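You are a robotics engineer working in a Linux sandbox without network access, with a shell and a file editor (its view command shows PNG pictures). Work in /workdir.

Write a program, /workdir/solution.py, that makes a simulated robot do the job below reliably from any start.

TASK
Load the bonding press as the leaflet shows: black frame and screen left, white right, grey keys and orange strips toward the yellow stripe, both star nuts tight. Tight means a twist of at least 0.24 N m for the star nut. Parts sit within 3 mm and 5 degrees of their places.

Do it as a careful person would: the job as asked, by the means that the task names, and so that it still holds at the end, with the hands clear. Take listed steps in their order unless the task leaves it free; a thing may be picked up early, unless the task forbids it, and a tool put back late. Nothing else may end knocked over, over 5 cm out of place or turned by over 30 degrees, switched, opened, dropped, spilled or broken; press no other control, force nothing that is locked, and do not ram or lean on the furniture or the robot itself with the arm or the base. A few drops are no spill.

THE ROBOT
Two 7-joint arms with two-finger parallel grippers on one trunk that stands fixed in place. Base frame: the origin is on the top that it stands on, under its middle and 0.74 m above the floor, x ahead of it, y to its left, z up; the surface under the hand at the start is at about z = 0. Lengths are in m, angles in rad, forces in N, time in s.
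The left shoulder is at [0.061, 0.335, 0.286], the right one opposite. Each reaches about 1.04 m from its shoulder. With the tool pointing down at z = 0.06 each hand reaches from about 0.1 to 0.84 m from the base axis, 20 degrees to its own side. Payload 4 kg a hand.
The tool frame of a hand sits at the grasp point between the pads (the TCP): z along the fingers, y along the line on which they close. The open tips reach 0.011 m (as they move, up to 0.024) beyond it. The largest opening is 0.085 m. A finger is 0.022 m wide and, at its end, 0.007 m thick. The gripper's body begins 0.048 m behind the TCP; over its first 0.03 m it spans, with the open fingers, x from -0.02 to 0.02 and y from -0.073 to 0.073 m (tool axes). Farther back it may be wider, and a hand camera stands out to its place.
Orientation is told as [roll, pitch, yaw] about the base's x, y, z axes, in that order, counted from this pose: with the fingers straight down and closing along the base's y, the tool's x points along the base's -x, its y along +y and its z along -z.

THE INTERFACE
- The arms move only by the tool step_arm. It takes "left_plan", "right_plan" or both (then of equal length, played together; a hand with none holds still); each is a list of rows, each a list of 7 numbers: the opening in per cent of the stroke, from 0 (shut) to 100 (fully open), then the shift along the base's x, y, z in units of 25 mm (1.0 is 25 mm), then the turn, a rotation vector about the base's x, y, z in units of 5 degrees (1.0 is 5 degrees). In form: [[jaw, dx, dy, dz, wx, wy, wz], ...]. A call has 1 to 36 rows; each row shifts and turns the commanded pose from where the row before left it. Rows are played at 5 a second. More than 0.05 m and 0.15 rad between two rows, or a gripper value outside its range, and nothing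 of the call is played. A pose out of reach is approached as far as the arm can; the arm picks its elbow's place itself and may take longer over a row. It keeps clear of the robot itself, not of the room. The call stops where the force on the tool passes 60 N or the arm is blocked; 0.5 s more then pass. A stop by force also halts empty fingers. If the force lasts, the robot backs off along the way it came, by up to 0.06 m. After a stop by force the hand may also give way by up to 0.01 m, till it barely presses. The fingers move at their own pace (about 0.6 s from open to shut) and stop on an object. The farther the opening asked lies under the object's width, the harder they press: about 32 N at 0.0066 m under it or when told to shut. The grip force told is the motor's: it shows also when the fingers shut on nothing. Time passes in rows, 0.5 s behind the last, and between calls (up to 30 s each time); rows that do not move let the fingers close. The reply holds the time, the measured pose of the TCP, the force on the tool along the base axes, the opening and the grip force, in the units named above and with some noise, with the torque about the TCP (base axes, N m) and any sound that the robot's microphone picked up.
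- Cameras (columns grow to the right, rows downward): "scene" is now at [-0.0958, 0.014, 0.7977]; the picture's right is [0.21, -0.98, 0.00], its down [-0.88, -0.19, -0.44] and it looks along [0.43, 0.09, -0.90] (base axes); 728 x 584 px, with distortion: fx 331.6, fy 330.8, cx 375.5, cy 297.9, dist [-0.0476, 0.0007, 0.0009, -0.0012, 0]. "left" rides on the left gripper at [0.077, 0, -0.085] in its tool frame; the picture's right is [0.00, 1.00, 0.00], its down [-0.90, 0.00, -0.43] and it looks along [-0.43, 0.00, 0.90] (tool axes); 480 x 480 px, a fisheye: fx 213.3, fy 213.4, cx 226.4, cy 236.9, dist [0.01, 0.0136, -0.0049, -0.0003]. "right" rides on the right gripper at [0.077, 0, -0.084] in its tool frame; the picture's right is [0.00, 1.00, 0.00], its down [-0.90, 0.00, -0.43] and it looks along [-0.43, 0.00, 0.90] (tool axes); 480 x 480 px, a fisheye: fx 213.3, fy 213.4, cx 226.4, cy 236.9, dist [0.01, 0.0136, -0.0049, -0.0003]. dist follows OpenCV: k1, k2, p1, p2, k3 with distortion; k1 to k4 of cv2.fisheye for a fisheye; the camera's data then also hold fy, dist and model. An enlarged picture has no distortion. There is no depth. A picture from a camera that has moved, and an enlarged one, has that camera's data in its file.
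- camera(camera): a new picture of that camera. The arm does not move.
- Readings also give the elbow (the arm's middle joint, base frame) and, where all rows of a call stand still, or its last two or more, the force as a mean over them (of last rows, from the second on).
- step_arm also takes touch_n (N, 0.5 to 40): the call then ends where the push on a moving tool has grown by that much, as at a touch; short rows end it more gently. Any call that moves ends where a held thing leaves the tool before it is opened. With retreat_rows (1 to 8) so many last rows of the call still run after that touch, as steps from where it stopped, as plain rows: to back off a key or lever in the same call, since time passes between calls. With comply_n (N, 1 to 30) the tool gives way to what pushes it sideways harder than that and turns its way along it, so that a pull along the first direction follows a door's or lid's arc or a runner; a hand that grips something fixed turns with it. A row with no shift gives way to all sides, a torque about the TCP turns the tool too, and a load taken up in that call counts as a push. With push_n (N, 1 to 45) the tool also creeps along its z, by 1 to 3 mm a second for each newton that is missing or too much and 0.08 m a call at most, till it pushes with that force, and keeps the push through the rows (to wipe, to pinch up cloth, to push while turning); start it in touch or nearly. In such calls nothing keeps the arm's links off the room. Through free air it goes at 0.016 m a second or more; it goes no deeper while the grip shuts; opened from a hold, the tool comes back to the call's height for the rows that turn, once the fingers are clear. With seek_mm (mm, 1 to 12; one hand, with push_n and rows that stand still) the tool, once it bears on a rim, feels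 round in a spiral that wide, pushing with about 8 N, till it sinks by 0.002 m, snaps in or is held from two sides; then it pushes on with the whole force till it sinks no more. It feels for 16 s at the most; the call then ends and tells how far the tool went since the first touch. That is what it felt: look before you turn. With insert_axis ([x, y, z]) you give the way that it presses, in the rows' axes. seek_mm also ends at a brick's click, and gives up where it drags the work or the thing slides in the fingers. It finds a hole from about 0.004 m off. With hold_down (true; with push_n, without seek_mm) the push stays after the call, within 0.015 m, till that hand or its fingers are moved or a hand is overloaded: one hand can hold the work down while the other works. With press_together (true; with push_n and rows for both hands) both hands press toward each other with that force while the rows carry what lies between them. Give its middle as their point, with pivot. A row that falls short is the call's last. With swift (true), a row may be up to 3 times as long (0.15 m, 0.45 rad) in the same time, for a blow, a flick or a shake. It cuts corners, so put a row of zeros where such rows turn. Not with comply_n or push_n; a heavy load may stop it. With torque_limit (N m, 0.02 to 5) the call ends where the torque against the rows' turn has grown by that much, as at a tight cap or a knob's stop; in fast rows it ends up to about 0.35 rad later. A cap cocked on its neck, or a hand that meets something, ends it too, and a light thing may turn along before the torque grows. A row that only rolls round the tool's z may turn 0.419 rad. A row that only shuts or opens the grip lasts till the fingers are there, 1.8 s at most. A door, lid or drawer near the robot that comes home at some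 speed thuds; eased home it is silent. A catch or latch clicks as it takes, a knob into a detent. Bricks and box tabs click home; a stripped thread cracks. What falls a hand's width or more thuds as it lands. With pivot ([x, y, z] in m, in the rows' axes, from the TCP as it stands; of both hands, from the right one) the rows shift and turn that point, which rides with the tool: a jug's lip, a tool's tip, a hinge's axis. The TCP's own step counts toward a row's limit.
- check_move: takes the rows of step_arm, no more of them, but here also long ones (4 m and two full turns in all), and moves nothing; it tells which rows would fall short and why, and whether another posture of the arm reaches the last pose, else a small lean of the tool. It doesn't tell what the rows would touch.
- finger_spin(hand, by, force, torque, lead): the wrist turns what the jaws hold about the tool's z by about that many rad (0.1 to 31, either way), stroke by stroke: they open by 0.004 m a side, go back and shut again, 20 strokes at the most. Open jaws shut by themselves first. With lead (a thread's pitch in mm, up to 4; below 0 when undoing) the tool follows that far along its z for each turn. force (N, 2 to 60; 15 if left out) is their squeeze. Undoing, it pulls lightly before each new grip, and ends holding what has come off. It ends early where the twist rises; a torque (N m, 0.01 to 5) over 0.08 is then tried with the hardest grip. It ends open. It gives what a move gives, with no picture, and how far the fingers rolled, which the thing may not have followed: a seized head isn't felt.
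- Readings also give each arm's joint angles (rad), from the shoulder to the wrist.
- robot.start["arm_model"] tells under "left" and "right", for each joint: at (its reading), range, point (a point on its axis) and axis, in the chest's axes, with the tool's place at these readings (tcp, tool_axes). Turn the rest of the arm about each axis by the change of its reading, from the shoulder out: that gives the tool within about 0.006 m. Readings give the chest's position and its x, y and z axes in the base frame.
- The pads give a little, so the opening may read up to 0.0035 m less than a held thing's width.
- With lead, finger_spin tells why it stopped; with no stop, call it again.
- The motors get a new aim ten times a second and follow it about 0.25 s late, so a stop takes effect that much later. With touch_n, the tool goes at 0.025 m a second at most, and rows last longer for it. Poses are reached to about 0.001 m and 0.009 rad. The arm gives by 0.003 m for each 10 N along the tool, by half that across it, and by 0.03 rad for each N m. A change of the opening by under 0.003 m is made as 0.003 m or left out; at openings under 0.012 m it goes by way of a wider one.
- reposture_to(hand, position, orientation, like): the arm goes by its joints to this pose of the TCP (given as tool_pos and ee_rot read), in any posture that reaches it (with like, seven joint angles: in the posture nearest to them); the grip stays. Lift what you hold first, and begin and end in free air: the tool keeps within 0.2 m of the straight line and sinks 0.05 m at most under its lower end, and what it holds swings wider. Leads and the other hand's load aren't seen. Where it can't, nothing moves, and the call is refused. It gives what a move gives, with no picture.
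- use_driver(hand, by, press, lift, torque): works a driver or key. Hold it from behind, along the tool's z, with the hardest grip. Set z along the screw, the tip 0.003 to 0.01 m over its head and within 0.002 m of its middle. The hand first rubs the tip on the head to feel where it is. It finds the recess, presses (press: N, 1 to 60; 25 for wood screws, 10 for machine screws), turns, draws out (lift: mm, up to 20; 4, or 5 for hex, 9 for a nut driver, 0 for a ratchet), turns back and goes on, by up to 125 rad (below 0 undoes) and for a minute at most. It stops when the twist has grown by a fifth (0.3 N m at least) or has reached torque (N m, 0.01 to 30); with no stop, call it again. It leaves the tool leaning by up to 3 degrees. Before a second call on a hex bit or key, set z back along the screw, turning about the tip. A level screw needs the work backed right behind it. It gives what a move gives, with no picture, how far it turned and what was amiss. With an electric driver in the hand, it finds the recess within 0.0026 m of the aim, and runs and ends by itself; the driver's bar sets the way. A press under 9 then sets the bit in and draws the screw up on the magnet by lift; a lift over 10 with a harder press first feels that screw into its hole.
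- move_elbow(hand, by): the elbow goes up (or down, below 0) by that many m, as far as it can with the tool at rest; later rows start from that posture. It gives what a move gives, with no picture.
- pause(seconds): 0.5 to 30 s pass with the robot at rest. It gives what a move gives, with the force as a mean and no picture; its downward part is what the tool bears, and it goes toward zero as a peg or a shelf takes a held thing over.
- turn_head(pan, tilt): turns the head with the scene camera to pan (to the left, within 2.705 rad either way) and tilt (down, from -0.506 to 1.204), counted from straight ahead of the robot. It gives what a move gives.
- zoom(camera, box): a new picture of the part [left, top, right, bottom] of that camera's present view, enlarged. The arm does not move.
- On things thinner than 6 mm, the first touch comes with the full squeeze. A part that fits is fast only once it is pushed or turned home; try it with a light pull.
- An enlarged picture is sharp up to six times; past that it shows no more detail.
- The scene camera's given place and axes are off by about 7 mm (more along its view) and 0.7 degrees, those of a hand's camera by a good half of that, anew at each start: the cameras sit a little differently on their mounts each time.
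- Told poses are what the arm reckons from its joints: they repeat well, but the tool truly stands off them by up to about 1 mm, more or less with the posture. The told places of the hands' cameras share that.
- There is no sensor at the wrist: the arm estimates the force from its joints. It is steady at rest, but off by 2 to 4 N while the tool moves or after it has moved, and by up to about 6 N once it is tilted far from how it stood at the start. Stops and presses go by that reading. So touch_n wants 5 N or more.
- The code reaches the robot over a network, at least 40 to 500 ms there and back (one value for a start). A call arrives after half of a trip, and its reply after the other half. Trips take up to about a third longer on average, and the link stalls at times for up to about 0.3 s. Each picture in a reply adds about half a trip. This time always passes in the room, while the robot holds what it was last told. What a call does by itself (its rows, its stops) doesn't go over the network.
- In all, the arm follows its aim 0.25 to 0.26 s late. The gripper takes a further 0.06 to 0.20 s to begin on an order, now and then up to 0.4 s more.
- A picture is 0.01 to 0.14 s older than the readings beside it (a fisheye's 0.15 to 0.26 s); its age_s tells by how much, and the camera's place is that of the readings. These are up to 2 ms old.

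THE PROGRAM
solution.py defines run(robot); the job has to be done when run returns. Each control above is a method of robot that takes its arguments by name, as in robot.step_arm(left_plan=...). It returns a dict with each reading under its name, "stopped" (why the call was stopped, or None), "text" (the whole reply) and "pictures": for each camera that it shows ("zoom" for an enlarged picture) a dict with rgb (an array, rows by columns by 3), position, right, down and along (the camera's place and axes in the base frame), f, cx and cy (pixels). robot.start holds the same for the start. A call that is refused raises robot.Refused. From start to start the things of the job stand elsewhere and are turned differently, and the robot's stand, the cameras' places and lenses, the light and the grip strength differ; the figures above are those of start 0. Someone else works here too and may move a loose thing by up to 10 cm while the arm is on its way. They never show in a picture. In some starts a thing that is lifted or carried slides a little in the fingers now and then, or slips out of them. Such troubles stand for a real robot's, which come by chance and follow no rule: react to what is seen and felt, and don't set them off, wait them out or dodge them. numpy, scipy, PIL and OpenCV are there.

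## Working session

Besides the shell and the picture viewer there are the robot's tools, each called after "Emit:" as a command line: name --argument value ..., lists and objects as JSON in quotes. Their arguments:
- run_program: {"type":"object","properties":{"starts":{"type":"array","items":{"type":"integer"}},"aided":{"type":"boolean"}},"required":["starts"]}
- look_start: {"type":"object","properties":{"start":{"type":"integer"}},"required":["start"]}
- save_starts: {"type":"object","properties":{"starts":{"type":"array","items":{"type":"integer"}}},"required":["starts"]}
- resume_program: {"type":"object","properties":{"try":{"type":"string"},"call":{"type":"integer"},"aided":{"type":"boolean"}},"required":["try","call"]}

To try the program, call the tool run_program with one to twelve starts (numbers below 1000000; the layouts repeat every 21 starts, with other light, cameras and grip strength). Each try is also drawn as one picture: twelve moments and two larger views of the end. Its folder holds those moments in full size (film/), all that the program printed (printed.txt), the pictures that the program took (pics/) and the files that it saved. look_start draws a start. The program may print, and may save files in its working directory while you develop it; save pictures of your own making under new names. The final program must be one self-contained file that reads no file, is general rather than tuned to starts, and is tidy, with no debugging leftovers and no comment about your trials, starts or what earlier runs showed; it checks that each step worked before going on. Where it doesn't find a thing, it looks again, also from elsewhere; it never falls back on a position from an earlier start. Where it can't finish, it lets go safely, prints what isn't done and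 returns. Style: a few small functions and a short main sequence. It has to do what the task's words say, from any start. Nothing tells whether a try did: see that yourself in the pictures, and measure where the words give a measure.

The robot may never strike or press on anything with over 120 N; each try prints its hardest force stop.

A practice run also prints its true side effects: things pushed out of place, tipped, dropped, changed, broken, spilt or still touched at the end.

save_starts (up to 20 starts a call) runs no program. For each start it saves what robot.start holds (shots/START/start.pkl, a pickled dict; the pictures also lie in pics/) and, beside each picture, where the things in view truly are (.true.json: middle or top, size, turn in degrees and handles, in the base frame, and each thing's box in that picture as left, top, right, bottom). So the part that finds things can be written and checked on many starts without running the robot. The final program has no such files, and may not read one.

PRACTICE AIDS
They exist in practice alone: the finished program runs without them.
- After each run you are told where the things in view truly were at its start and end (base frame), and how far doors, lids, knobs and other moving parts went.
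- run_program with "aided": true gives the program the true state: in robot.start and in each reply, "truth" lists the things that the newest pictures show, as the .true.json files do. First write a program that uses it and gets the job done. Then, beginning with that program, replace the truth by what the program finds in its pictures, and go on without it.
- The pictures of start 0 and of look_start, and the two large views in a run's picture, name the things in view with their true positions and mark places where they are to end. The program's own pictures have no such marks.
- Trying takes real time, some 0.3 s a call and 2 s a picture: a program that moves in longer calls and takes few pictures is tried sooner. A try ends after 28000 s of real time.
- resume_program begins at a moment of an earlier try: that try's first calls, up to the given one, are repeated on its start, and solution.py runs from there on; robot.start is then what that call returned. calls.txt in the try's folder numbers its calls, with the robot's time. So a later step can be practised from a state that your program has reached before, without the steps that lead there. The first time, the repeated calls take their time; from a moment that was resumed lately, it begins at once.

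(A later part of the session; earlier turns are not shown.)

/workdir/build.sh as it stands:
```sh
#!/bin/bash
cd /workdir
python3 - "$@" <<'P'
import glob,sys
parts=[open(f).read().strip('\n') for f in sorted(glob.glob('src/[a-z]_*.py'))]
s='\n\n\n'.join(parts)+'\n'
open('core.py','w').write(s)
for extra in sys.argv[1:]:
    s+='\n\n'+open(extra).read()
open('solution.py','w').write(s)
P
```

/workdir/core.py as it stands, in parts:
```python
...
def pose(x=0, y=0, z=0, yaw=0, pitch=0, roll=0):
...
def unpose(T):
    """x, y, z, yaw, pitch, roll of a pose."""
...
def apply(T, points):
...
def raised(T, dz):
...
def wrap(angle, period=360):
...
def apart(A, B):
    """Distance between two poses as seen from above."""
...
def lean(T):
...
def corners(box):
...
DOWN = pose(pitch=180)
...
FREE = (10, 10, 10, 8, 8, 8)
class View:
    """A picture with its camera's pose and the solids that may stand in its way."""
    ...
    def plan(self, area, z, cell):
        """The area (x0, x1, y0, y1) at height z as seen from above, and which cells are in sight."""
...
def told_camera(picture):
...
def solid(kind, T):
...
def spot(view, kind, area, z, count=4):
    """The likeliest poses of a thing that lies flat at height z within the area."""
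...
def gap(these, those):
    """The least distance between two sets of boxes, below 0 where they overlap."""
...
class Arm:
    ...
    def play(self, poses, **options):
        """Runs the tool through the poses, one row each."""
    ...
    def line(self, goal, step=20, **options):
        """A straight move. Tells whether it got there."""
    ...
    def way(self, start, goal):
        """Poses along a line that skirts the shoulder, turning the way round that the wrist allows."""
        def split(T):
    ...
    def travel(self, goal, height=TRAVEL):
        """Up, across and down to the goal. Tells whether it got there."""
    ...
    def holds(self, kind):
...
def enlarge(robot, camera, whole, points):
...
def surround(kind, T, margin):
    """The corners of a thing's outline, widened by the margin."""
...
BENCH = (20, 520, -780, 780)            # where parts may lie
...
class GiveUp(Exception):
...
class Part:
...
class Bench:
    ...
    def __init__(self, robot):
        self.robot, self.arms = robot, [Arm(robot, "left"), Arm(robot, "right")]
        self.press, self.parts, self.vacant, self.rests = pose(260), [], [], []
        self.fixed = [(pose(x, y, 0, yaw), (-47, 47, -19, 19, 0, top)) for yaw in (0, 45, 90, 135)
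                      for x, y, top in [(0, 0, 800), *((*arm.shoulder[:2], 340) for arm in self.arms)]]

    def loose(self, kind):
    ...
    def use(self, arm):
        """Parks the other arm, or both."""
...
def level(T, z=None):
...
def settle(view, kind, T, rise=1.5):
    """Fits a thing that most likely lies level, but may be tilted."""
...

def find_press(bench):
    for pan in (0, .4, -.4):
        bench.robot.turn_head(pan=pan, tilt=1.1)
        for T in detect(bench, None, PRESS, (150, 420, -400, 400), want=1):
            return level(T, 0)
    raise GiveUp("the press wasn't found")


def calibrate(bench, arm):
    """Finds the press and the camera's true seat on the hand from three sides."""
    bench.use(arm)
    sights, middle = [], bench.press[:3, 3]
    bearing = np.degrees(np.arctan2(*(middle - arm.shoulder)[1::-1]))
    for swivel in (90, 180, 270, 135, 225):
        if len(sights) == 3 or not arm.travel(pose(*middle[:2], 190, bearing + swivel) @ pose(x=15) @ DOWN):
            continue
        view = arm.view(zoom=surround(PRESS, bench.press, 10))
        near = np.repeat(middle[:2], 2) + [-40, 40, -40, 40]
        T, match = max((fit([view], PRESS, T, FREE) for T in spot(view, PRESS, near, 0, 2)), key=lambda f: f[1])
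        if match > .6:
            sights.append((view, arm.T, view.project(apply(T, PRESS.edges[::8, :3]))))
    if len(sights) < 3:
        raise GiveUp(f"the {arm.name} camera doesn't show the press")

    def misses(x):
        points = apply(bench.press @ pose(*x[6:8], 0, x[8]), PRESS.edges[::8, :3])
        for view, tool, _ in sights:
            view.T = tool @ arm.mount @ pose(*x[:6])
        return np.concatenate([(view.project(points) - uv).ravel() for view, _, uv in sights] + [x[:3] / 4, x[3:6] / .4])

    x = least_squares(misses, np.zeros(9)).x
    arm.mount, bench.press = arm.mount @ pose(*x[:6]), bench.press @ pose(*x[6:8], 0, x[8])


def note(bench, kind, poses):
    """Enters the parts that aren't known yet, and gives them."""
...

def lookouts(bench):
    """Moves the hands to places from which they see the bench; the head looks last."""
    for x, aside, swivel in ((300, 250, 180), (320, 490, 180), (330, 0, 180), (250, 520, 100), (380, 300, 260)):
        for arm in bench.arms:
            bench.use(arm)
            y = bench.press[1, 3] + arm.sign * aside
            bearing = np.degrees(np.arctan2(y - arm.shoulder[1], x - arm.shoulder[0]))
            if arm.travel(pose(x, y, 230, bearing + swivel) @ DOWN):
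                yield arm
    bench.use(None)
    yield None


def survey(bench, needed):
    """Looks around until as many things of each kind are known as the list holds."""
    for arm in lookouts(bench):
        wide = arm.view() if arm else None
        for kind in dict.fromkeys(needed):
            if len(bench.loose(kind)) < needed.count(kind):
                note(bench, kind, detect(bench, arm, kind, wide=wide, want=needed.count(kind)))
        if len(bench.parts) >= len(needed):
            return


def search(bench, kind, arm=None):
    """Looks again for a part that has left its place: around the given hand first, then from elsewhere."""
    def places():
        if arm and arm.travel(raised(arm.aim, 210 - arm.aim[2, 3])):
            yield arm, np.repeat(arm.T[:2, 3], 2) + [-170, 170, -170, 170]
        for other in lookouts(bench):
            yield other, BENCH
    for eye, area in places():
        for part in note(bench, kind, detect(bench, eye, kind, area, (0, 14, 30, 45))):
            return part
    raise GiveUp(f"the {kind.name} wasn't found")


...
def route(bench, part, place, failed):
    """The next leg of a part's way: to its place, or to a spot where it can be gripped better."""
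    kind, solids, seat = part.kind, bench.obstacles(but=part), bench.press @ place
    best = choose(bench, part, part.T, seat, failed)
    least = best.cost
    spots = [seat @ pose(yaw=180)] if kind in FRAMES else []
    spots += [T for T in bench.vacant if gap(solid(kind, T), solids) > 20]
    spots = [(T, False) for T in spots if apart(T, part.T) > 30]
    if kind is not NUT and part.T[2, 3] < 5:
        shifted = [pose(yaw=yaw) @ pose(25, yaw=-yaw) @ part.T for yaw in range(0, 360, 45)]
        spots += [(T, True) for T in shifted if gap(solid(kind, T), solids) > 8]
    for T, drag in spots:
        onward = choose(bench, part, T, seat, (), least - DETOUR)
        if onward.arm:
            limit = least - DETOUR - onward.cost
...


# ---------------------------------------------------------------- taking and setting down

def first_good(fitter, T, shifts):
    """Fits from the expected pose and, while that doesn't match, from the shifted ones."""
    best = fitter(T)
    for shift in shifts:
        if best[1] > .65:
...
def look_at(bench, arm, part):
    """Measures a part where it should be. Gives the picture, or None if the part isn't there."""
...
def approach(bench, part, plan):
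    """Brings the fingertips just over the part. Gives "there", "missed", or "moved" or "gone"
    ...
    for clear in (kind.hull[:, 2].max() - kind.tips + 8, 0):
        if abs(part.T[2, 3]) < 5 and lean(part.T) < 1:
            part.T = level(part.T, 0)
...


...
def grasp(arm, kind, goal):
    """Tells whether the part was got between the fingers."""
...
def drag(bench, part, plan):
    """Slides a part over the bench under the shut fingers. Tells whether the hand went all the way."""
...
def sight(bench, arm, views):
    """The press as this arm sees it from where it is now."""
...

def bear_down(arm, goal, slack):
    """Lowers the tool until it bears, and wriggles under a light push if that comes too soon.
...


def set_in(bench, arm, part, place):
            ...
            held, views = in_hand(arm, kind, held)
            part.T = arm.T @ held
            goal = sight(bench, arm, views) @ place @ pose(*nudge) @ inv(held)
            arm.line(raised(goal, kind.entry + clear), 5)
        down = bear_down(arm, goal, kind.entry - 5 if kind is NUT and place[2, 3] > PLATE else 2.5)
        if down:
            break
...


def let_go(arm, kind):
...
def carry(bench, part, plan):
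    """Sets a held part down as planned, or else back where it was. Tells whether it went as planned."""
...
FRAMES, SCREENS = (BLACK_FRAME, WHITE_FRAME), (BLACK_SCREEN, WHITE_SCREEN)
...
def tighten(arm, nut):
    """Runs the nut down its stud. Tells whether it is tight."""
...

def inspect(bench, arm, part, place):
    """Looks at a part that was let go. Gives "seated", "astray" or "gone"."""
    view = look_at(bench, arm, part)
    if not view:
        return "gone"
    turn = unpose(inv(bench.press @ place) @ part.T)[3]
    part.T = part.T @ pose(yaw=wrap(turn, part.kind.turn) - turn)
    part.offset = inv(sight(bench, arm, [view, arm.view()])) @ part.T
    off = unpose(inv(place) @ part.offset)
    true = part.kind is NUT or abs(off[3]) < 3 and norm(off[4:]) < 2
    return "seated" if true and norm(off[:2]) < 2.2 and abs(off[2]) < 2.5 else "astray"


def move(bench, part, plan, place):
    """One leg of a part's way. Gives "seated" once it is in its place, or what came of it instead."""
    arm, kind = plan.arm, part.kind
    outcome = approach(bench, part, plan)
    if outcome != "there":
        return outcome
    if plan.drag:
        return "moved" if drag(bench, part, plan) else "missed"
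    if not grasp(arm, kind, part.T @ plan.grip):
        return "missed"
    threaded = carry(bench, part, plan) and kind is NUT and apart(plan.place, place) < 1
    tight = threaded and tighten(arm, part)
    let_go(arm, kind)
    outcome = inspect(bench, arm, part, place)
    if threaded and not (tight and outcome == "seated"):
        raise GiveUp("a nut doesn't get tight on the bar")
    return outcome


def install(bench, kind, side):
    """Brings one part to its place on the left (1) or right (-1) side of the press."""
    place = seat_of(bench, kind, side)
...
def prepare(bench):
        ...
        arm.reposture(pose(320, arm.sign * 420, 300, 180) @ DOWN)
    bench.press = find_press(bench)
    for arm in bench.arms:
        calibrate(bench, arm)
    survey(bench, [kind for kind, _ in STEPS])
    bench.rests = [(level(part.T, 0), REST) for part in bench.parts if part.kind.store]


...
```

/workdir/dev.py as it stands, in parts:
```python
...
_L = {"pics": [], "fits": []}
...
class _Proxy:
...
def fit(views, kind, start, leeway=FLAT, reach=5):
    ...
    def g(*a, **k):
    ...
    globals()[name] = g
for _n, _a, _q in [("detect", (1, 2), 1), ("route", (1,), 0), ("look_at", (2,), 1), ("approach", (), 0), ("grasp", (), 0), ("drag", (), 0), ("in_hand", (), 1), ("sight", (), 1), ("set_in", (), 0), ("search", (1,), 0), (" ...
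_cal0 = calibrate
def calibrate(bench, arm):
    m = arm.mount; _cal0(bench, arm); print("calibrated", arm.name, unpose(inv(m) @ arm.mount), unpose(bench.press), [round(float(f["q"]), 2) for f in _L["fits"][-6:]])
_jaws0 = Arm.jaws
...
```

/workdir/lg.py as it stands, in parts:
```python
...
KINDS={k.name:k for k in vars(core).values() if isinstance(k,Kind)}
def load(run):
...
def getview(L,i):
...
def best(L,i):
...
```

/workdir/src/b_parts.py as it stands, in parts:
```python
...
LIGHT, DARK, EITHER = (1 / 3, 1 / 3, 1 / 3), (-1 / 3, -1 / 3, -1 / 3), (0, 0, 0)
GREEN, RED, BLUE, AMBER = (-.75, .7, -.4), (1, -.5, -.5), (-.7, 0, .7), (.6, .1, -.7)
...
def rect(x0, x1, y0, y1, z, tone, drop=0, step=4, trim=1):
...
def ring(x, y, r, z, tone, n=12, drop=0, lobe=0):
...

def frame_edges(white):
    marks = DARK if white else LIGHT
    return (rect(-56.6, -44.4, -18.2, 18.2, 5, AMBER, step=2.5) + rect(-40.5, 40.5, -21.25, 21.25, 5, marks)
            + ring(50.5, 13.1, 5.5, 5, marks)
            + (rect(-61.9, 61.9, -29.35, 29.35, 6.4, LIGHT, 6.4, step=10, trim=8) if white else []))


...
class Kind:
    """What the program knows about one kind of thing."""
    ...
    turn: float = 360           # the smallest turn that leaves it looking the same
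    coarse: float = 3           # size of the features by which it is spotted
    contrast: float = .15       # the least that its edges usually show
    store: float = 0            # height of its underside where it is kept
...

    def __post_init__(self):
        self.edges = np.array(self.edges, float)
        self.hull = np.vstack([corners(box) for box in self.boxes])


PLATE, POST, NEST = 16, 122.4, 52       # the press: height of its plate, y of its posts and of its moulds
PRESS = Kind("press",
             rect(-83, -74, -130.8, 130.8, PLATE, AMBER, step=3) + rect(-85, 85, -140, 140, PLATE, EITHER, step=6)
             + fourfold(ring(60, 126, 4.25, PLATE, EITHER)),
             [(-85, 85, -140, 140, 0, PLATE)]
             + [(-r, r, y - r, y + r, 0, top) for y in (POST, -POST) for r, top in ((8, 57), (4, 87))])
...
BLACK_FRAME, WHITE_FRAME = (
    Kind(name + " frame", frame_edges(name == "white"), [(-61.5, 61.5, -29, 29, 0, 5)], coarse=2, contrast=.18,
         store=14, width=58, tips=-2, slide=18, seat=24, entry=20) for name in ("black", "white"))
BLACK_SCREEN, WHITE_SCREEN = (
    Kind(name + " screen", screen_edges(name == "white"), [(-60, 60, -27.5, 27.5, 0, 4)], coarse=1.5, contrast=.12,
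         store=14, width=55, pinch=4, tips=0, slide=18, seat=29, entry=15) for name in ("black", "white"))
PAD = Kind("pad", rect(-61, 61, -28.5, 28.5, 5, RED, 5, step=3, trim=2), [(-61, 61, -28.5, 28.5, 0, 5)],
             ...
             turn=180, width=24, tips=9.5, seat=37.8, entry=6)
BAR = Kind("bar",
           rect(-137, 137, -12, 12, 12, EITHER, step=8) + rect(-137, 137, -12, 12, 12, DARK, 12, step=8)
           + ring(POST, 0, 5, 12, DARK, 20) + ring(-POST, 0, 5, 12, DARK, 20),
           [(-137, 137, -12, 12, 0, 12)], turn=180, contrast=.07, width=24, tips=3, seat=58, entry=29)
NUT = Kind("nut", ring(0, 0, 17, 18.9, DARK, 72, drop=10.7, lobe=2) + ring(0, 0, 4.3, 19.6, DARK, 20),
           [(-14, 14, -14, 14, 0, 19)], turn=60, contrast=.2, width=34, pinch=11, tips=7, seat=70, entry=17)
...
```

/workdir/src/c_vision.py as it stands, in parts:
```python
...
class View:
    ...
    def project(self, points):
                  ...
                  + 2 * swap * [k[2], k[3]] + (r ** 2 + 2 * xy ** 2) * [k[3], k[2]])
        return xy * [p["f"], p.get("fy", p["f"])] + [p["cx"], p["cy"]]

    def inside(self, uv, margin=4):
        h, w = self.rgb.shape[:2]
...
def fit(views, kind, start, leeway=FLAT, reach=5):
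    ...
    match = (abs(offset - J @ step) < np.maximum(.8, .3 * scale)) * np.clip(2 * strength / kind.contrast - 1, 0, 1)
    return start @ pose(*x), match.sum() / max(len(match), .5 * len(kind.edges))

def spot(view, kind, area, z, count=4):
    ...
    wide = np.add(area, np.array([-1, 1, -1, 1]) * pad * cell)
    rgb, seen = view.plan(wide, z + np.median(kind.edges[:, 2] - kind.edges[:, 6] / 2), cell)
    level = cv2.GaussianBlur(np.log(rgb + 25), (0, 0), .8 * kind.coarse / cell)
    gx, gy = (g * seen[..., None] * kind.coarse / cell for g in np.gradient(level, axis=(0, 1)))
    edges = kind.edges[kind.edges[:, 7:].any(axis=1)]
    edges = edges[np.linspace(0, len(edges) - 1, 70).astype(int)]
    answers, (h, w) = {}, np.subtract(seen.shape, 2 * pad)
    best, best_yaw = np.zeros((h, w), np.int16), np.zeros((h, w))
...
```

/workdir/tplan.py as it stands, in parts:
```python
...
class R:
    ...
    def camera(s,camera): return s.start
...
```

```bash
cd /workdir && python3 - <<'P'
import re
def sub(path, old, new, n=1):
    s=open(path).read(); assert s.count(old)>=1, (path, old); 
    assert n!=1 or s.count(old)==1, (path, old, s.count(old))
    open(path,'w').write(s.replace(old,new))
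b='src/b_parts.py'
sub(b,'''def frame_edges(white):
    marks = DARK if white else LIGHT
    return (rect(-56.6, -44.4, -18.2, 18.2, 5, AMBER, step=2.5) + rect(-40.5, 40.5, -21.25, 21.25, 5, marks)
            + ring(50.5, 13.1, 5.5, 5, marks)
            + (rect(-61.9, 61.9, -29.35, 29.35, 6.4, LIGHT, 6.4, step=10, trim=8) if white else []))
''','''def frame_edges(white, close):
    """From close by the metal plate may mirror a lamp, so there the strip tells black from white."""
    marks = DARK if white else LIGHT
    strip = AMBER if not close else (.1, -.4, -.6) if white else (.8, .2, 0)
    return (rect(-56.6, -44.4, -18.2, 18.2, 5, strip, step=2 if close else 2.5) + ring(50.5, 13.1, 5.5, 5, marks)
            + rect(-40.5, 40.5, -21.25, 21.25, 5, EITHER if close else marks, step=7 if close else 4)
            + (rect(-61.9, 61.9, -29.35, 29.35, 6.4, LIGHT, 6.4, step=12, trim=8) if white else []))
''')
sub(b,'''    coarse: float = 3           # size of the features by which it is spotted
''','''    marks: list = None          # the edges by which it is spotted from afar, if they are others
    coarse: float = 3           # the size of its features from afar
    shown: float = .5           # the share of its edges that a picture should show
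''')
sub(b,'''        self.edges = np.array(self.edges, float)
''','''        self.edges = np.array(self.edges, float)
        self.marks = np.array([row for row in self.marks or self.edges if any(row[7:])], float)
''')
sub(b,'''    Kind(name + " frame", frame_edges(name == "white"), [(-61.5, 61.5, -29, 29, 0, 5)], coarse=2, contrast=.18,
         store=14, width=58, tips=-2, slide=18, seat=24, entry=20) for name in ("black", "white"))''',
'''    Kind(name + " frame", frame_edges(name == "white", True), [(-61.5, 61.5, -29, 29, 0, 5)],
         marks=frame_edges(name == "white", False), coarse=2, contrast=.15,
         store=14, width=58, tips=-2, slide=18, seat=24, entry=20) for name in ("black", "white"))''')
sub(b,'width=55, pinch=4, tips=0,','width=55, pinch=4, tips=1.2,')
sub(b,'''BAR = Kind("bar",
           rect(-137, 137, -12, 12, 12, EITHER, step=8) + rect(-137, 137, -12, 12, 12, DARK, 12, step=8)
           + ring(POST, 0, 5, 12, DARK, 20) + ring(-POST, 0, 5, 12, DARK, 20),
           [(-137, 137, -12, 12, 0, 12)], turn=180, contrast=.07, width=24, tips=3, seat=58, entry=29)''',
'''HOLES = ring(POST, 0, 5, 12, DARK, 40) + ring(-POST, 0, 5, 12, DARK, 40)
BAR = Kind("bar", rect(-137, 137, -12, 12, 12, EITHER, step=8) + HOLES, [(-137, 137, -12, 12, 0, 12)], turn=180,
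           marks=rect(-137, 137, -12, 12, 12, DARK, 12, step=8) + HOLES[::2], shown=.75, contrast=.07,
           width=24, tips=3, seat=58, entry=29)''')
c='src/c_vision.py'
sub(c,'+ [p["cx"], p["cy"]]\n\n    def inside','+ [p["cx"] - .5, p["cy"] - .5]\n\n    def inside')
sub(c,'max(len(match), .5 * len(kind.edges))','max(len(match), kind.shown * len(kind.edges))')
sub(c,'''z + np.median(kind.edges[:, 2] - kind.edges[:, 6] / 2), cell)''','''z + np.median(kind.marks[:, 2] - kind.marks[:, 6] / 2), cell)''')
sub(c,'''    edges = kind.edges[kind.edges[:, 7:].any(axis=1)]
    edges = edges[np.linspace(0, len(edges) - 1, 70).astype(int)]
''','''    edges = kind.marks[np.linspace(0, len(kind.marks) - 1, 70).astype(int)]
''')
P
./build.sh dev.py; cat > t9.py <<'P'
import re,json,glob,collections
from lg import *
# replay logged single-view fits with the present models
R=collections.defaultdict(list)
for run in sys.argv[2:]:
    L=load(run); best={}
    t=open(glob.glob(f'runs/{run}*')[0]+'/printed.txt').read()
    for f in L['fits']:
        if not re.search(sys.argv[1],f['kind']) or 'press' in f['kind']: continue
        who='look' if 'look_at' in f['who'] else 'hand' if 'in_hand' in f['who'] else 'zoom' if 'settle' in f['who'] else None
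        if not who: continue
        key=(tuple(f['v']),f['kind'],who)
        if key not in best or f['q']>best[key]['q']: best[key]=f
    for (iv,kn,who),f in best.items():
        vs=[getview(L,i) for i in iv]
        T,q=fit(vs,KINDS[kn],f['start'],f['leeway'],f['reach'])
        T2,q2=fit(vs,KINDS[kn],level(f['T']) if who!='hand' else f['T'],f['leeway'],f['reach'])
        if q2>q: T,q=T2,q2
        s=''
        if 'frame' in kn:
            o=[k for k in FRAMES if k.name!=kn][0]; s='/o%.2f'%fit(vs,o,T,f['leeway'])[1]
        R[kn,who].append((f['q'],f"{f['q']:.2f}>{q:.2f}{s}({run[-2:]}#{iv[0]})"))
for k in sorted(R): print(k,len(R[k]),' '.join(s for _,s in sorted(R[k],reverse=True)[:60]))
P
python3 t9.py 'frame|bar' 016_start1 016_start13 016_start16 016_start19
```

```text
('bar', 'hand') 6 0.80>0.73(19#200) 0.78>0.86(13#157) 0.77>0.76(19#202) 0.77>0.83(13#155) 0.74>0.84(16#129) 0.70>0.80(16#131)
('bar', 'look') 28 0.91>0.83(19#197) 0.86>0.88(19#196) 0.78>0.85(19#199) 0.75>0.80(19#198) 0.67>0.86(16#127) 0.66>0.60(16#133) 0.65>0.81(16#128) 0.64>0.78(13#153) 0.64>0.57(13#159) 0.59>0.77(13#154) 0.59>0.75(t1#536) 0.59>0.57(19#204) 0.54>0.80(t1#535) 0.52>0.65(19#158) 0.51>0.74(19#191) 0.51>0.65(t1#467) 0.49>0.65(t1#314) 0.49>0.85(t1#259) 0.47>0.71(19#175) 0.47>0.40(t1#144) 0.46>0.63(t1#537) 0.43>0.58(t1#201) 0.43>0.81(t1#374) 0.39>0.39(t1#479) 0.38>0.38(t1#387) 0.37>0.39(t1#399) 0.37>0.39(t1#412) 0.01>0.01(19#192)
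('bar', 'zoom') 400 0.94>0.94(16#29) 0.89>0.93(t1#587) 0.85>0.94(t1#589) 0.82>0.96(t1#370) 0.82>0.95(t1#197) 0.81>0.95(t1#463) 0.81>0.94(t1#311) 0.81>0.74(19#194) 0.80>0.95(t1#532) 0.80>0.95(t1#256) 0.80>0.94(13#28) 0.72>0.76(19#189) 0.70>0.70(t1#588) 0.68>0.74(19#172) 0.68>0.76(19#35) 0.67>0.44(19#174) 0.64>0.51(19#190) 0.64>0.63(t1#198) 0.64>0.58(t1#47) 0.63>0.61(t1#464) 0.63>0.70(t1#200) 0.62>0.38(t1#382) 0.62>0.54(19#173) 0.61>0.65(t1#533) 0.61>0.61(t1#257) 0.61>0.68(t1#371) 0.61>0.60(t1#312) 0.61>0.37(t1#407) 0.61>0.39(t1#394) 0.60>0.44(t1#432) 0.60>0.38(t1#475) 0.60>0.38(t1#554) 0.60>0.43(t1#496) 0.59>0.36(t1#488) 0.59>0.37(t1#322) 0.59>0.38(t1#420) 0.59>0.36(t1#487) 0.59>0.43(t1#499) 0.59>0.84(19#160) 0.59>0.37(t1#395) 0.58>0.38(t1#268) 0.58>0.37(t1#323) 0.58>0.57(t1#546) 0.58>0.56(16#21) 0.58>0.32(t1#385) 0.58>0.54(t1#32) 0.58>0.38(t1#409) 0.58>0.36(t1#152) 0.58>0.26(t1#154) 0.58>0.46(t1#465) 0.57>0.48(t1#335) 0.57>0.50(t1#170) 0.57>0.43(t1#160) 0.57>0.35(t1#267) 0.57>0.43(t1#459) 0.57>0.51(t1#436) 0.57>0.40(t1#283) 0.57>0.40(t1#165) 0.57>0.34(t1#209) 0.56>0.37(t1#421)
('black frame', 'hand') 8 1.00>1.00/o0.37(19#92) 1.00>1.00/o0.40(19#94) 1.00>1.00/o0.39(13#50) 1.00>1.00/o0.37(13#52) 0.93>1.00/o0.37(16#65) 0.93>1.00/o0.41(16#67) 0.88>0.94/o0.44(t1#66) 0.87>0.92/o0.45(t1#68)
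('black frame', 'look') 12 1.00>1.00/o0.43(13#48) 1.00>1.00/o0.37(13#49) 1.00>1.00/o0.35(19#91) 1.00>1.00/o0.34(13#54) 1.00>1.00/o0.31(t1#65) 1.00>1.00/o0.30(16#69) 1.00>1.00/o0.27(19#96) 1.00>1.00/o0.22(19#90) 1.00>1.00/o0.27(t1#70) 0.99>1.00/o0.27(16#63) 0.98>1.00/o0.34(16#64) 0.98>0.99/o0.28(t1#64)
('black frame', 'zoom') 4 1.00>1.00/o0.32(t1#11) 1.00>1.00/o0.32(16#12) 1.00>1.00/o0.32(13#11) 1.00>1.00/o0.24(19#10)
('white frame', 'hand') 10 0.83>0.92/o0.34(19#102) 0.83>0.89/o0.36(t1#74) 0.82>0.91/o0.36(19#100) 0.80>0.88/o0.25(t1#76) 0.80>0.87/o0.30(16#75) 0.78>0.86/o0.33(16#73) 0.74>0.84/o0.35(13#96) 0.73>0.81/o0.35(13#94) 0.53>0.76/o0.39(13#60) 0.52>0.74/o0.39(13#58)
('white frame', 'look') 18 0.98>0.97/o0.38(13#92) 0.97>0.97/o0.43(t1#78) 0.95>0.96/o0.38(19#104) 0.93>0.94/o0.36(13#98) 0.91>0.97/o0.39(13#56) 0.91>0.96/o0.11(13#73) 0.90>0.95/o0.42(16#77) 0.85>0.89/o0.34(16#71) 0.84>0.91/o0.39(13#93) 0.78>0.94/o0.35(16#72) 0.73>0.87/o0.40(13#57) 0.72>0.81/o0.36(13#74) 0.69>0.89/o0.38(t1#72) 0.66>0.86/o0.34(19#98) 0.65>0.87/o0.42(19#99) 0.59>0.85/o0.45(t1#73) 0.31>0.65/o0.23(13#62) 0.20>0.20/o0.27(13#75)
('white frame', 'zoom') 24 1.00>1.00/o0.38(13#89) 0.97>0.97/o0.38(13#71) 0.96>0.97/o0.43(19#11) 0.96>0.97/o0.43(16#13) 0.95>1.00/o0.42(13#12) 0.94>0.96/o0.42(t1#12) 0.37>0.33/o0.55(13#64) 0.37>0.27/o0.50(13#77) 0.37>0.38/o0.48(13#91) 0.37>0.31/o0.57(13#65) 0.36>0.37/o0.52(13#72) 0.35>0.25/o0.55(13#81) 0.33>0.27/o0.24(13#86) 0.33>0.27/o0.31(13#67) 0.30>0.28/o0.30(13#90) 0.30>0.30/o0.50(13#80) 0.29>0.25/o0.33(13#69) 0.28>0.25/o0.62(13#87) 0.25>0.38/o0.26(13#78) 0.22>0.25/o0.37(13#83) 0.20>0.24/o0.39(13#79) 0.10>0.09/o0.11(13#68) 0.09>0.11/o0.14(13#84) 0.07>0.13/o0.12(13#85)
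```

```bash
cd /workdir && cat > ed.py <<'P'
def sub(path, old, new):
    s=open(path).read(); assert s.count(old)==1, (path, old[:80], s.count(old))
    open(path,'w').write(s.replace(old,new))
def func(path, name, new):
    import re
    s=open(path).read()
    m=re.search(r'^def '+name+r'\(.*?(?=^\S|\Z)', s[:], re.S|re.M) 
    a=s.index('\ndef '+name+'(')+1
    m=re.search(r'\n\n\n(?=\S)', s[a:]); b=a+m.start()+1 if m else len(s)
    if new.strip(): open(path,'w').write(s[:a]+new.strip('\n')+'\n'+s[b:])
    else: open(path,'w').write(s[:a]+s[b+2:])
A,B,C,D,E=('src/'+n for n in ('a_geom.py','b_parts.py','c_vision.py','d_arm.py','e_job.py'))
P
python3 - <<'P'
from ed import *
sub(E,'''self.vacant, self.rests = pose(260), [], [], []
''','''self.vacant, self.rests = pose(260), [], [], []
        self.head = pose()      # takes the head camera from its told pose to its true one
''')
func(E,'detect','''
def detect(bench, arm, wide, kind, area=BENCH, heights=None, want=1):
    """Things of a kind, not known so far, in the picture of a hand's camera, or of the head's if
    arm is None. Each one that is spotted is confirmed in an enlargement."""
    def new(T):
        ray = (T - wide.T)[:3, 3]
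        return all(norm(np.cross(ray, (other - wide.T)[:3, 3])) > 25 * norm(ray) for other in known + found)

    known, found, rise = [part.T for part in bench.parts if part.kind is kind], [], 3 if arm else 10
    guesses = [fit([wide], kind, T, (30, 30, rise, 15, .3, .3))
               for z in heights or [kind.store] for T in spot(wide, kind, area, z, 5)]
    for T, match in sorted((guess for guess in guesses if new(guess[0])), key=lambda guess: -guess[1])[:want + 3]:
        if match > .3 and len(found) < want and new(T):
            points = surround(kind, T, 12)
            close = arm.view(zoom=points) if arm else View(enlarge(bench.robot, "scene", wide, points), wide.T)
            T, match = settle(close, kind, T, rise)
            if match > .62 and new(T):
                found.append(T)
    return found


def overview(bench, arm):
    if arm:
        return arm.view()
    picture = bench.robot.camera(camera="scene")["pictures"]["scene"]
    return View(picture, bench.head @ told_camera(picture))
''')
func(E,'find_press','''
def find_press(bench):
    for pan in (0, .4, -.4):
        bench.robot.turn_head(pan=pan, tilt=1.1)
        for T in detect(bench, None, overview(bench, None), PRESS, (150, 420, -400, 400)):
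            return T
    raise GiveUp("the press wasn't found")
''')
sub(E,'''        view = arm.view(zoom=surround(PRESS, bench.press, 10))
        near = np.repeat(middle[:2], 2) + [-40, 40, -40, 40]
        T, match = max((fit([view], PRESS, T, FREE) for T in spot(view, PRESS, near, 0, 2)), key=lambda f: f[1])
        if match > .6:
''','''        view, near = arm.view(), np.repeat(middle[:2], 2) + [-40, 40, -40, 40]
        T, _ = max((fit([view], PRESS, T, FREE) for T in spot(view, PRESS, near, 0, 2)), key=lambda f: f[1])
        quarters = [apply(T, corners((0, x, 0, y, PLATE, PLATE))) for x in (90, -90) for y in (145, -145)]
        T, match = fit([arm.view(zoom=quarter) for quarter in quarters], PRESS, T, FREE, 2)
        if match > .6:
''')
func(E,'note','')
func(E,'lookouts','''
def lookouts(bench):
    """Brings one camera after the other to where it sees the bench. Yields its arm, or None for the head."""
    for x, aside, swivel in ((300, 250, 180), (320, 490, 180), (330, 0, 180), (250, 520, 100), (380, 300, 260)):
        for arm in bench.arms:
            bench.use(arm)
            y = bench.press[1, 3] + arm.sign * aside
            bearing = np.degrees(np.arctan2(y - arm.shoulder[1], x - arm.shoulder[0]))
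            if arm.travel(pose(x, y, 230, bearing + swivel) @ DOWN):
                yield arm
        if aside == 250:
            bench.use(None)
            yield None
''')
func(E,'survey','''
def survey(bench, needed):
    """Looks around until as many things of each kind are known as the list holds."""
    for arm in lookouts(bench):
        wide = overview(bench, arm)
        for kind in dict.fromkeys(needed):
            missing = needed.count(kind) - len(bench.loose(kind))
            if missing:
                bench.parts += [Part(kind, T) for T in detect(bench, arm, wide, kind, want=missing)]
        if len(bench.parts) == len(needed):
            return
''')
sub(E,'''        for part in note(bench, kind, detect(bench, eye, kind, area, (0, 14, 30, 45))):
            return part
''','''        for T in detect(bench, eye, overview(bench, eye), kind, area, (0, 14, 30, 45, 65)):
            bench.parts.append(Part(kind, T))
            return bench.parts[-1]
''')
sub(E,'''        if abs(part.T[2, 3]) < 5 and lean(part.T) < 1:''','''        if part.T[2, 3] < 4:''')
func(E,'bear_down','''
def bear_down(arm, goal):
    """Lowers the tool until it bears, and spirals under a light push if that comes too soon.
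    Tells whether it got down to the goal."""
    arm.line(raised(goal, -2), 1, touch_n=9)
    if arm.T[2, 3] - goal[2, 3] > .9:
        pushed = raised(goal, arm.T[2, 3] - goal[2, 3] - 3)
        spiral = [pose(r * np.cos(8 * r), r * np.sin(8 * r)) @ pushed for r in np.linspace(2.4, .5, 30)]
        arm.play([pushed, *spiral, pushed])
        arm.line(raised(goal, -2), 1, touch_n=9)
    return arm.T[2, 3] - goal[2, 3] < 2.5
''')
sub(E,'''        down = bear_down(arm, goal, kind.entry - 5 if kind is NUT and place[2, 3] > PLATE else 2.5)
''','''        down = arm.holds(kind) and bear_down(arm, raised(goal, THREAD * (kind is NUT and place[2, 3] > PLATE)))
''')
sub(E,'''    part.T = arm.T @ held
    return down
''','''    part.T = arm.T @ held
    return down and arm.holds(kind)
''')
sub(E,'''# ---------------------------------------------------------------- taking and setting down

''','''# ---------------------------------------------------------------- taking and setting down

THREAD = 8                              # how far over its seat a nut's thread takes hold


''')
func(E,'inspect','''
def inspect(bench, arm, part, place):
    """Looks at a part under the hand. Gives "seated", "astray" or "gone"."""
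    view = look_at(bench, arm, part)
    if not view:
        return "gone"
    turn = unpose(inv(bench.press @ place) @ part.T)[3]
    alike = part.T @ pose(yaw=wrap(turn, part.kind.turn) - turn)
    part.offset = inv(sight(bench, arm, [view, arm.view()])) @ alike
    off = unpose(inv(place) @ part.offset)
    true = part.kind is NUT or abs(off[3]) < 3 and norm(off[4:]) < 2
    return "seated" if true and norm(off[:2]) < 2 and abs(off[2]) < 2.5 else "astray"
''')
func(E,'move','''
def move(bench, part, plan, place):
    """One leg of a part's way. Gives "seated" once it is in its place, or what came of it instead."""
    arm, kind = plan.arm, part.kind
    outcome = approach(bench, part, plan)
    if outcome != "there":
        return outcome
    if plan.drag:
        return "moved" if drag(bench, part, plan) else "missed"
    there = apart(part.T, bench.press @ place) < 4 and part.T[2, 3] > PLATE - 3 and lean(part.T) < 3
    if there and kind is not NUT and inspect(bench, arm, part, place) == "seated":
        return "seated"
    if not grasp(arm, kind, part.T @ plan.grip):
        return "missed"
    on_stud = there and kind is NUT or carry(bench, part, plan) and kind is NUT and apart(plan.place, place) < 1
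    held = arm.holds(kind)
    tight = on_stud and tighten(arm, part)
    let_go(arm, kind)
    outcome = inspect(bench, arm, part, place) if held else "gone"
    return "missed" if outcome == "seated" and kind is NUT and not tight else outcome
''')
sub(E,'''    bench.press = find_press(bench)
    for arm in bench.arms:
        calibrate(bench, arm)
''','''    seen = find_press(bench)
    bench.press = level(seen, 0)
    for arm in bench.arms:
        calibrate(bench, arm)
    bench.head = bench.press @ inv(seen)
''')
sub('dev.py','("detect", (1, 2), 1)','("detect", (1, 3), 1)')
sub('dev.py','for f in _L["fits"][-6:]])','for f in _L["fits"][-9:]])')
P
./build.sh dev.py && python3 -c "import solution" && python3 -m pyflakes core.py 2>&1 | head; sed -n '/^def detect/,/^def lookouts/p' core.py | head -90
```

```text
python3.13: No module named pyflakes
def detect(bench, arm, wide, kind, area=BENCH, heights=None, want=1):
    """Things of a kind, not known so far, in the picture of a hand's camera, or of the head's if
    arm is None. Each one that is spotted is confirmed in an enlargement."""
    def new(T):
        ray = (T - wide.T)[:3, 3]
        return all(norm(np.cross(ray, (other - wide.T)[:3, 3])) > 25 * norm(ray) for other in known + found)

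    known, found, rise = [part.T for part in bench.parts if part.kind is kind], [], 3 if arm else 10
    guesses = [fit([wide], kind, T, (30, 30, rise, 15, .3, .3))
               for z in heights or [kind.store] for T in spot(wide, kind, area, z, 5)]
    for T, match in sorted((guess for guess in guesses if new(guess[0])), key=lambda guess: -guess[1])[:want + 3]:
        if match > .3 and len(found) < want and new(T):
            points = surround(kind, T, 12)
            close = arm.view(zoom=points) if arm else View(enlarge(bench.robot, "scene", wide, points), wide.T)
            T, match = settle(close, kind, T, rise)
            if match > .62 and new(T):
                found.append(T)
    return found


def overview(bench, arm):
    if arm:
        return arm.view()
    picture = bench.robot.camera(camera="scene")["pictures"]["scene"]
    return View(picture, bench.head @ told_camera(picture))


def find_press(bench):
    for pan in (0, .4, -.4):
        bench.robot.turn_head(pan=pan, tilt=1.1)
        for T in detect(bench, None, overview(bench, None), PRESS, (150, 420, -400, 400)):
            return T
    raise GiveUp("the press wasn't found")


def calibrate(bench, arm):
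    """Finds the press and the camera's true seat on the hand from three sides."""
    bench.use(arm)
    sights, middle = [], bench.press[:3, 3]
    bearing = np.degrees(np.arctan2(*(middle - arm.shoulder)[1::-1]))
    for swivel in (90, 180, 270, 135, 225):
        if len(sights) == 3 or not arm.travel(pose(*middle[:2], 190, bearing + swivel) @ pose(x=15) @ DOWN):
            continue
        view, near = arm.view(), np.repeat(middle[:2], 2) + [-40, 40, -40, 40]
        T, _ = max((fit([view], PRESS, T, FREE) for T in spot(view, PRESS, near, 0, 2)), key=lambda f: f[1])
        quarters = [apply(T, corners((0, x, 0, y, PLATE, PLATE))) for x in (90, -90) for y in (145, -145)]
        T, match = fit([arm.view(zoom=quarter) for quarter in quarters], PRESS, T, FREE, 2)
        if match > .6:
            sights.append((view, arm.T, view.project(apply(T, PRESS.edges[::8, :3]))))
    if len(sights) < 3:
        raise GiveUp(f"the {arm.name} camera doesn't show the press")

    def misses(x):
        points = apply(bench.press @ pose(*x[6:8], 0, x[8]), PRESS.edges[::8, :3])
        for view, tool, _ in sights:
            view.T = tool @ arm.mount @ pose(*x[:6])
        return np.concatenate([(view.project(points) - uv).ravel() for view, _, uv in sights] + [x[:3] / 4, x[3:6] / .4])

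    x = least_squares(misses, np.zeros(9)).x
    arm.mount, bench.press = arm.mount @ pose(*x[:6]), bench.press @ pose(*x[6:8], 0, x[8])


def lookouts(bench):
```

```bash
cd /workdir && python3 - <<'P'
from ed import *
sub(E,'''    spots += [T for T in bench.vacant if gap(solid(kind, T), solids) > 20]
''','''    spots += [T for T in bench.vacant if gap(solid(kind, T), solids) > 20 and apart(part.T, seat) > 4]
''')
P
./build.sh dev.py; cat > sum.py <<'P'
import re,sys,glob
for pat in sys.argv[1:]:
  for d in sorted(glob.glob(f'runs/{pat}*')):
    t=[l for l in open(d+'/printed.txt').read().splitlines() if l.strip()]
    print('###',d,[l for l in t if l.startswith(('END','Stopped','The press','CRASH'))])
    cur=None; ev=[]
    def flush():
        if cur: print(f'  {cur:22s}',' '.join(ev))
    for l in t:
        if l.startswith('calibrated'): print('  ',l[:130])
        if l.startswith('== '): flush(); cur=re.sub(r' at call \[\S+ (\d+)\]',r' @\1',l[3:]); ev=[]
        elif not cur: continue
        elif ' route ' in l:
            m=re.search(r'<(\w)\w+ cost (\S+) grip \[(.*?)\]',l); g=m[3].split(); ev.append(f"|{m[1].upper()}{m[2]}/t{float(g[4]):.0f}"+('/drag' if 'DRAG' in l else ''))
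        elif 'approach ->' in l and 'there' not in l: ev.append(l.split()[-1].upper())
        elif 'grasp -> False' in l: ev.append('NOGRASP')
        elif 'drag -> False' in l: ev.append('NODRAG')
        elif 'left the tool' in l: ev.append('SLIP@'+re.search(r', (\d+)\]',l)[1])
        elif 'STOP' in l or 'REFUSED' in l: ev.append('<'+l.strip()[:110]+'>')
        elif ' search ' in l: ev.append('found@'+re.search(r'\[(\d+)\]',l)[1])
        elif 'bear_down ->' in l: ev.append('s'+l.split('short ')[1]+('' if 'True' in l else '!'))
        elif 'in_hand ->' in l or 'look_at' in l and '-> view' in l:
            q=float(re.search(r'q=(\S+?)/',l)[1])
            if q<.62: ev.append(('ih' if 'in_hand' in l else 'la')+f'{q}'+re.search(r'#\d+',l)[0])
        elif 'SPIN' in l: ev.append('spin')
        elif 'resists' in l: ev.append('res'+('+' if '-> True' in l else '-'))
        elif 'inspect ->' in l:
            m=re.search(r'-> (\w+) truth (\[.*?\] \S+ t\S+|\?)(?: lies \[(.*?)\])?',l)
            ev.append(m[1] if m[1]!='seated' else 'OK '+re.sub(r'\s+',' ',m[2])+' ('+' '.join(f'{float(x):.1f}' for x in m[3].split()[:3])+')')
    flush()
P
python3 sum.py 016_start13
```

```text
### runs/016_start13 ['The press is loaded and both nuts are tight.', 'END [1396.7, 698] real 579 s cpu 42']
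   calibrated left [-0.34 -1.    1.52  0.08  0.12  0.36] [208.11  99.93   0.    -0.03   0.     0.  ] [0.79, 0.67, 0.9, 0.7, 0.92, 0.7
   calibrated right [-1.67  0.18 -2.62  0.01 -0.03  0.22] [207.74 100.38   0.    -0.14   0.     0.  ] [0.94, 0.7, 0.96, 0.69, 0.93, 0
  mould 1 @82            |L6/t-15 s-1.4 OK [208 152 30] -90.0 t0 (0.1 -0.2 -0.4)
  mould -1 @116          |R7/t-15 s-0.3 OK [208 48 30] -90.0 t0 (-0.2 -0.7 -0.6)
  black frame 1 @150     |R13/t-0 s1.0 OK [208 152 27] -90.0 t0 (-0.6 0.3 -0.0)
  white frame -1 @182    |L22/t-25 ih0.52#58 ih0.53#60 s0.3 gone found@239 |R4/t-0 SLIP@252 gone found@295 |R4/t5 s0.3 OK [207 49 27] -90.0 t0 (0.0 0.3 -0.3)
  black screen 1 @325    |L19/t5 s2.0 OK [208 153 32] -90.0 t1 (1.1 1.2 0.7)
  white screen -1 @361   |L3/t-0 s2.3 OK [210 48 32] -90.0 t1 (1.2 -0.4 0.0)
  pad 1 @396             |R14/t-15 s0.6 OK [209 152 36] -90.0 t1 (0.7 0.8 0.2)
  pad -1 @430            |L19/t-5 s0.7 OK [209 48 36] -90.0 t1 (-0.1 -0.3 -0.6)
  block 1 @464           |R2/t-0 s1.4 OK [207 152 48] -90.0 t1 (0.1 1.0 0.4)
  block -1 @498          |R1/t-0 GONE found@514 |R1/t-0 s0.9 OK [209 49 48] -90.0 t1 (0.6 0.2 -0.1)
  bar 0 @545             |R0/t-0 la0.59#154 s-0.4 OK [207 100 64] -90.0 t0 (-0.6 0.0 -0.2)
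  nut 1 @578             |L1/t-0 s-0.2 astray |R3/t-0 s8.5 spin spin spin res+ OK [208 222 80] -58.0 t0 (0.8 -0.1 -0.1)
  nut -1 @655            |R0/t-0 s7.5 spin spin spin res+ OK [208 -22 80] -177.0 t0 (-0.4 -0.9 -0.4)
```

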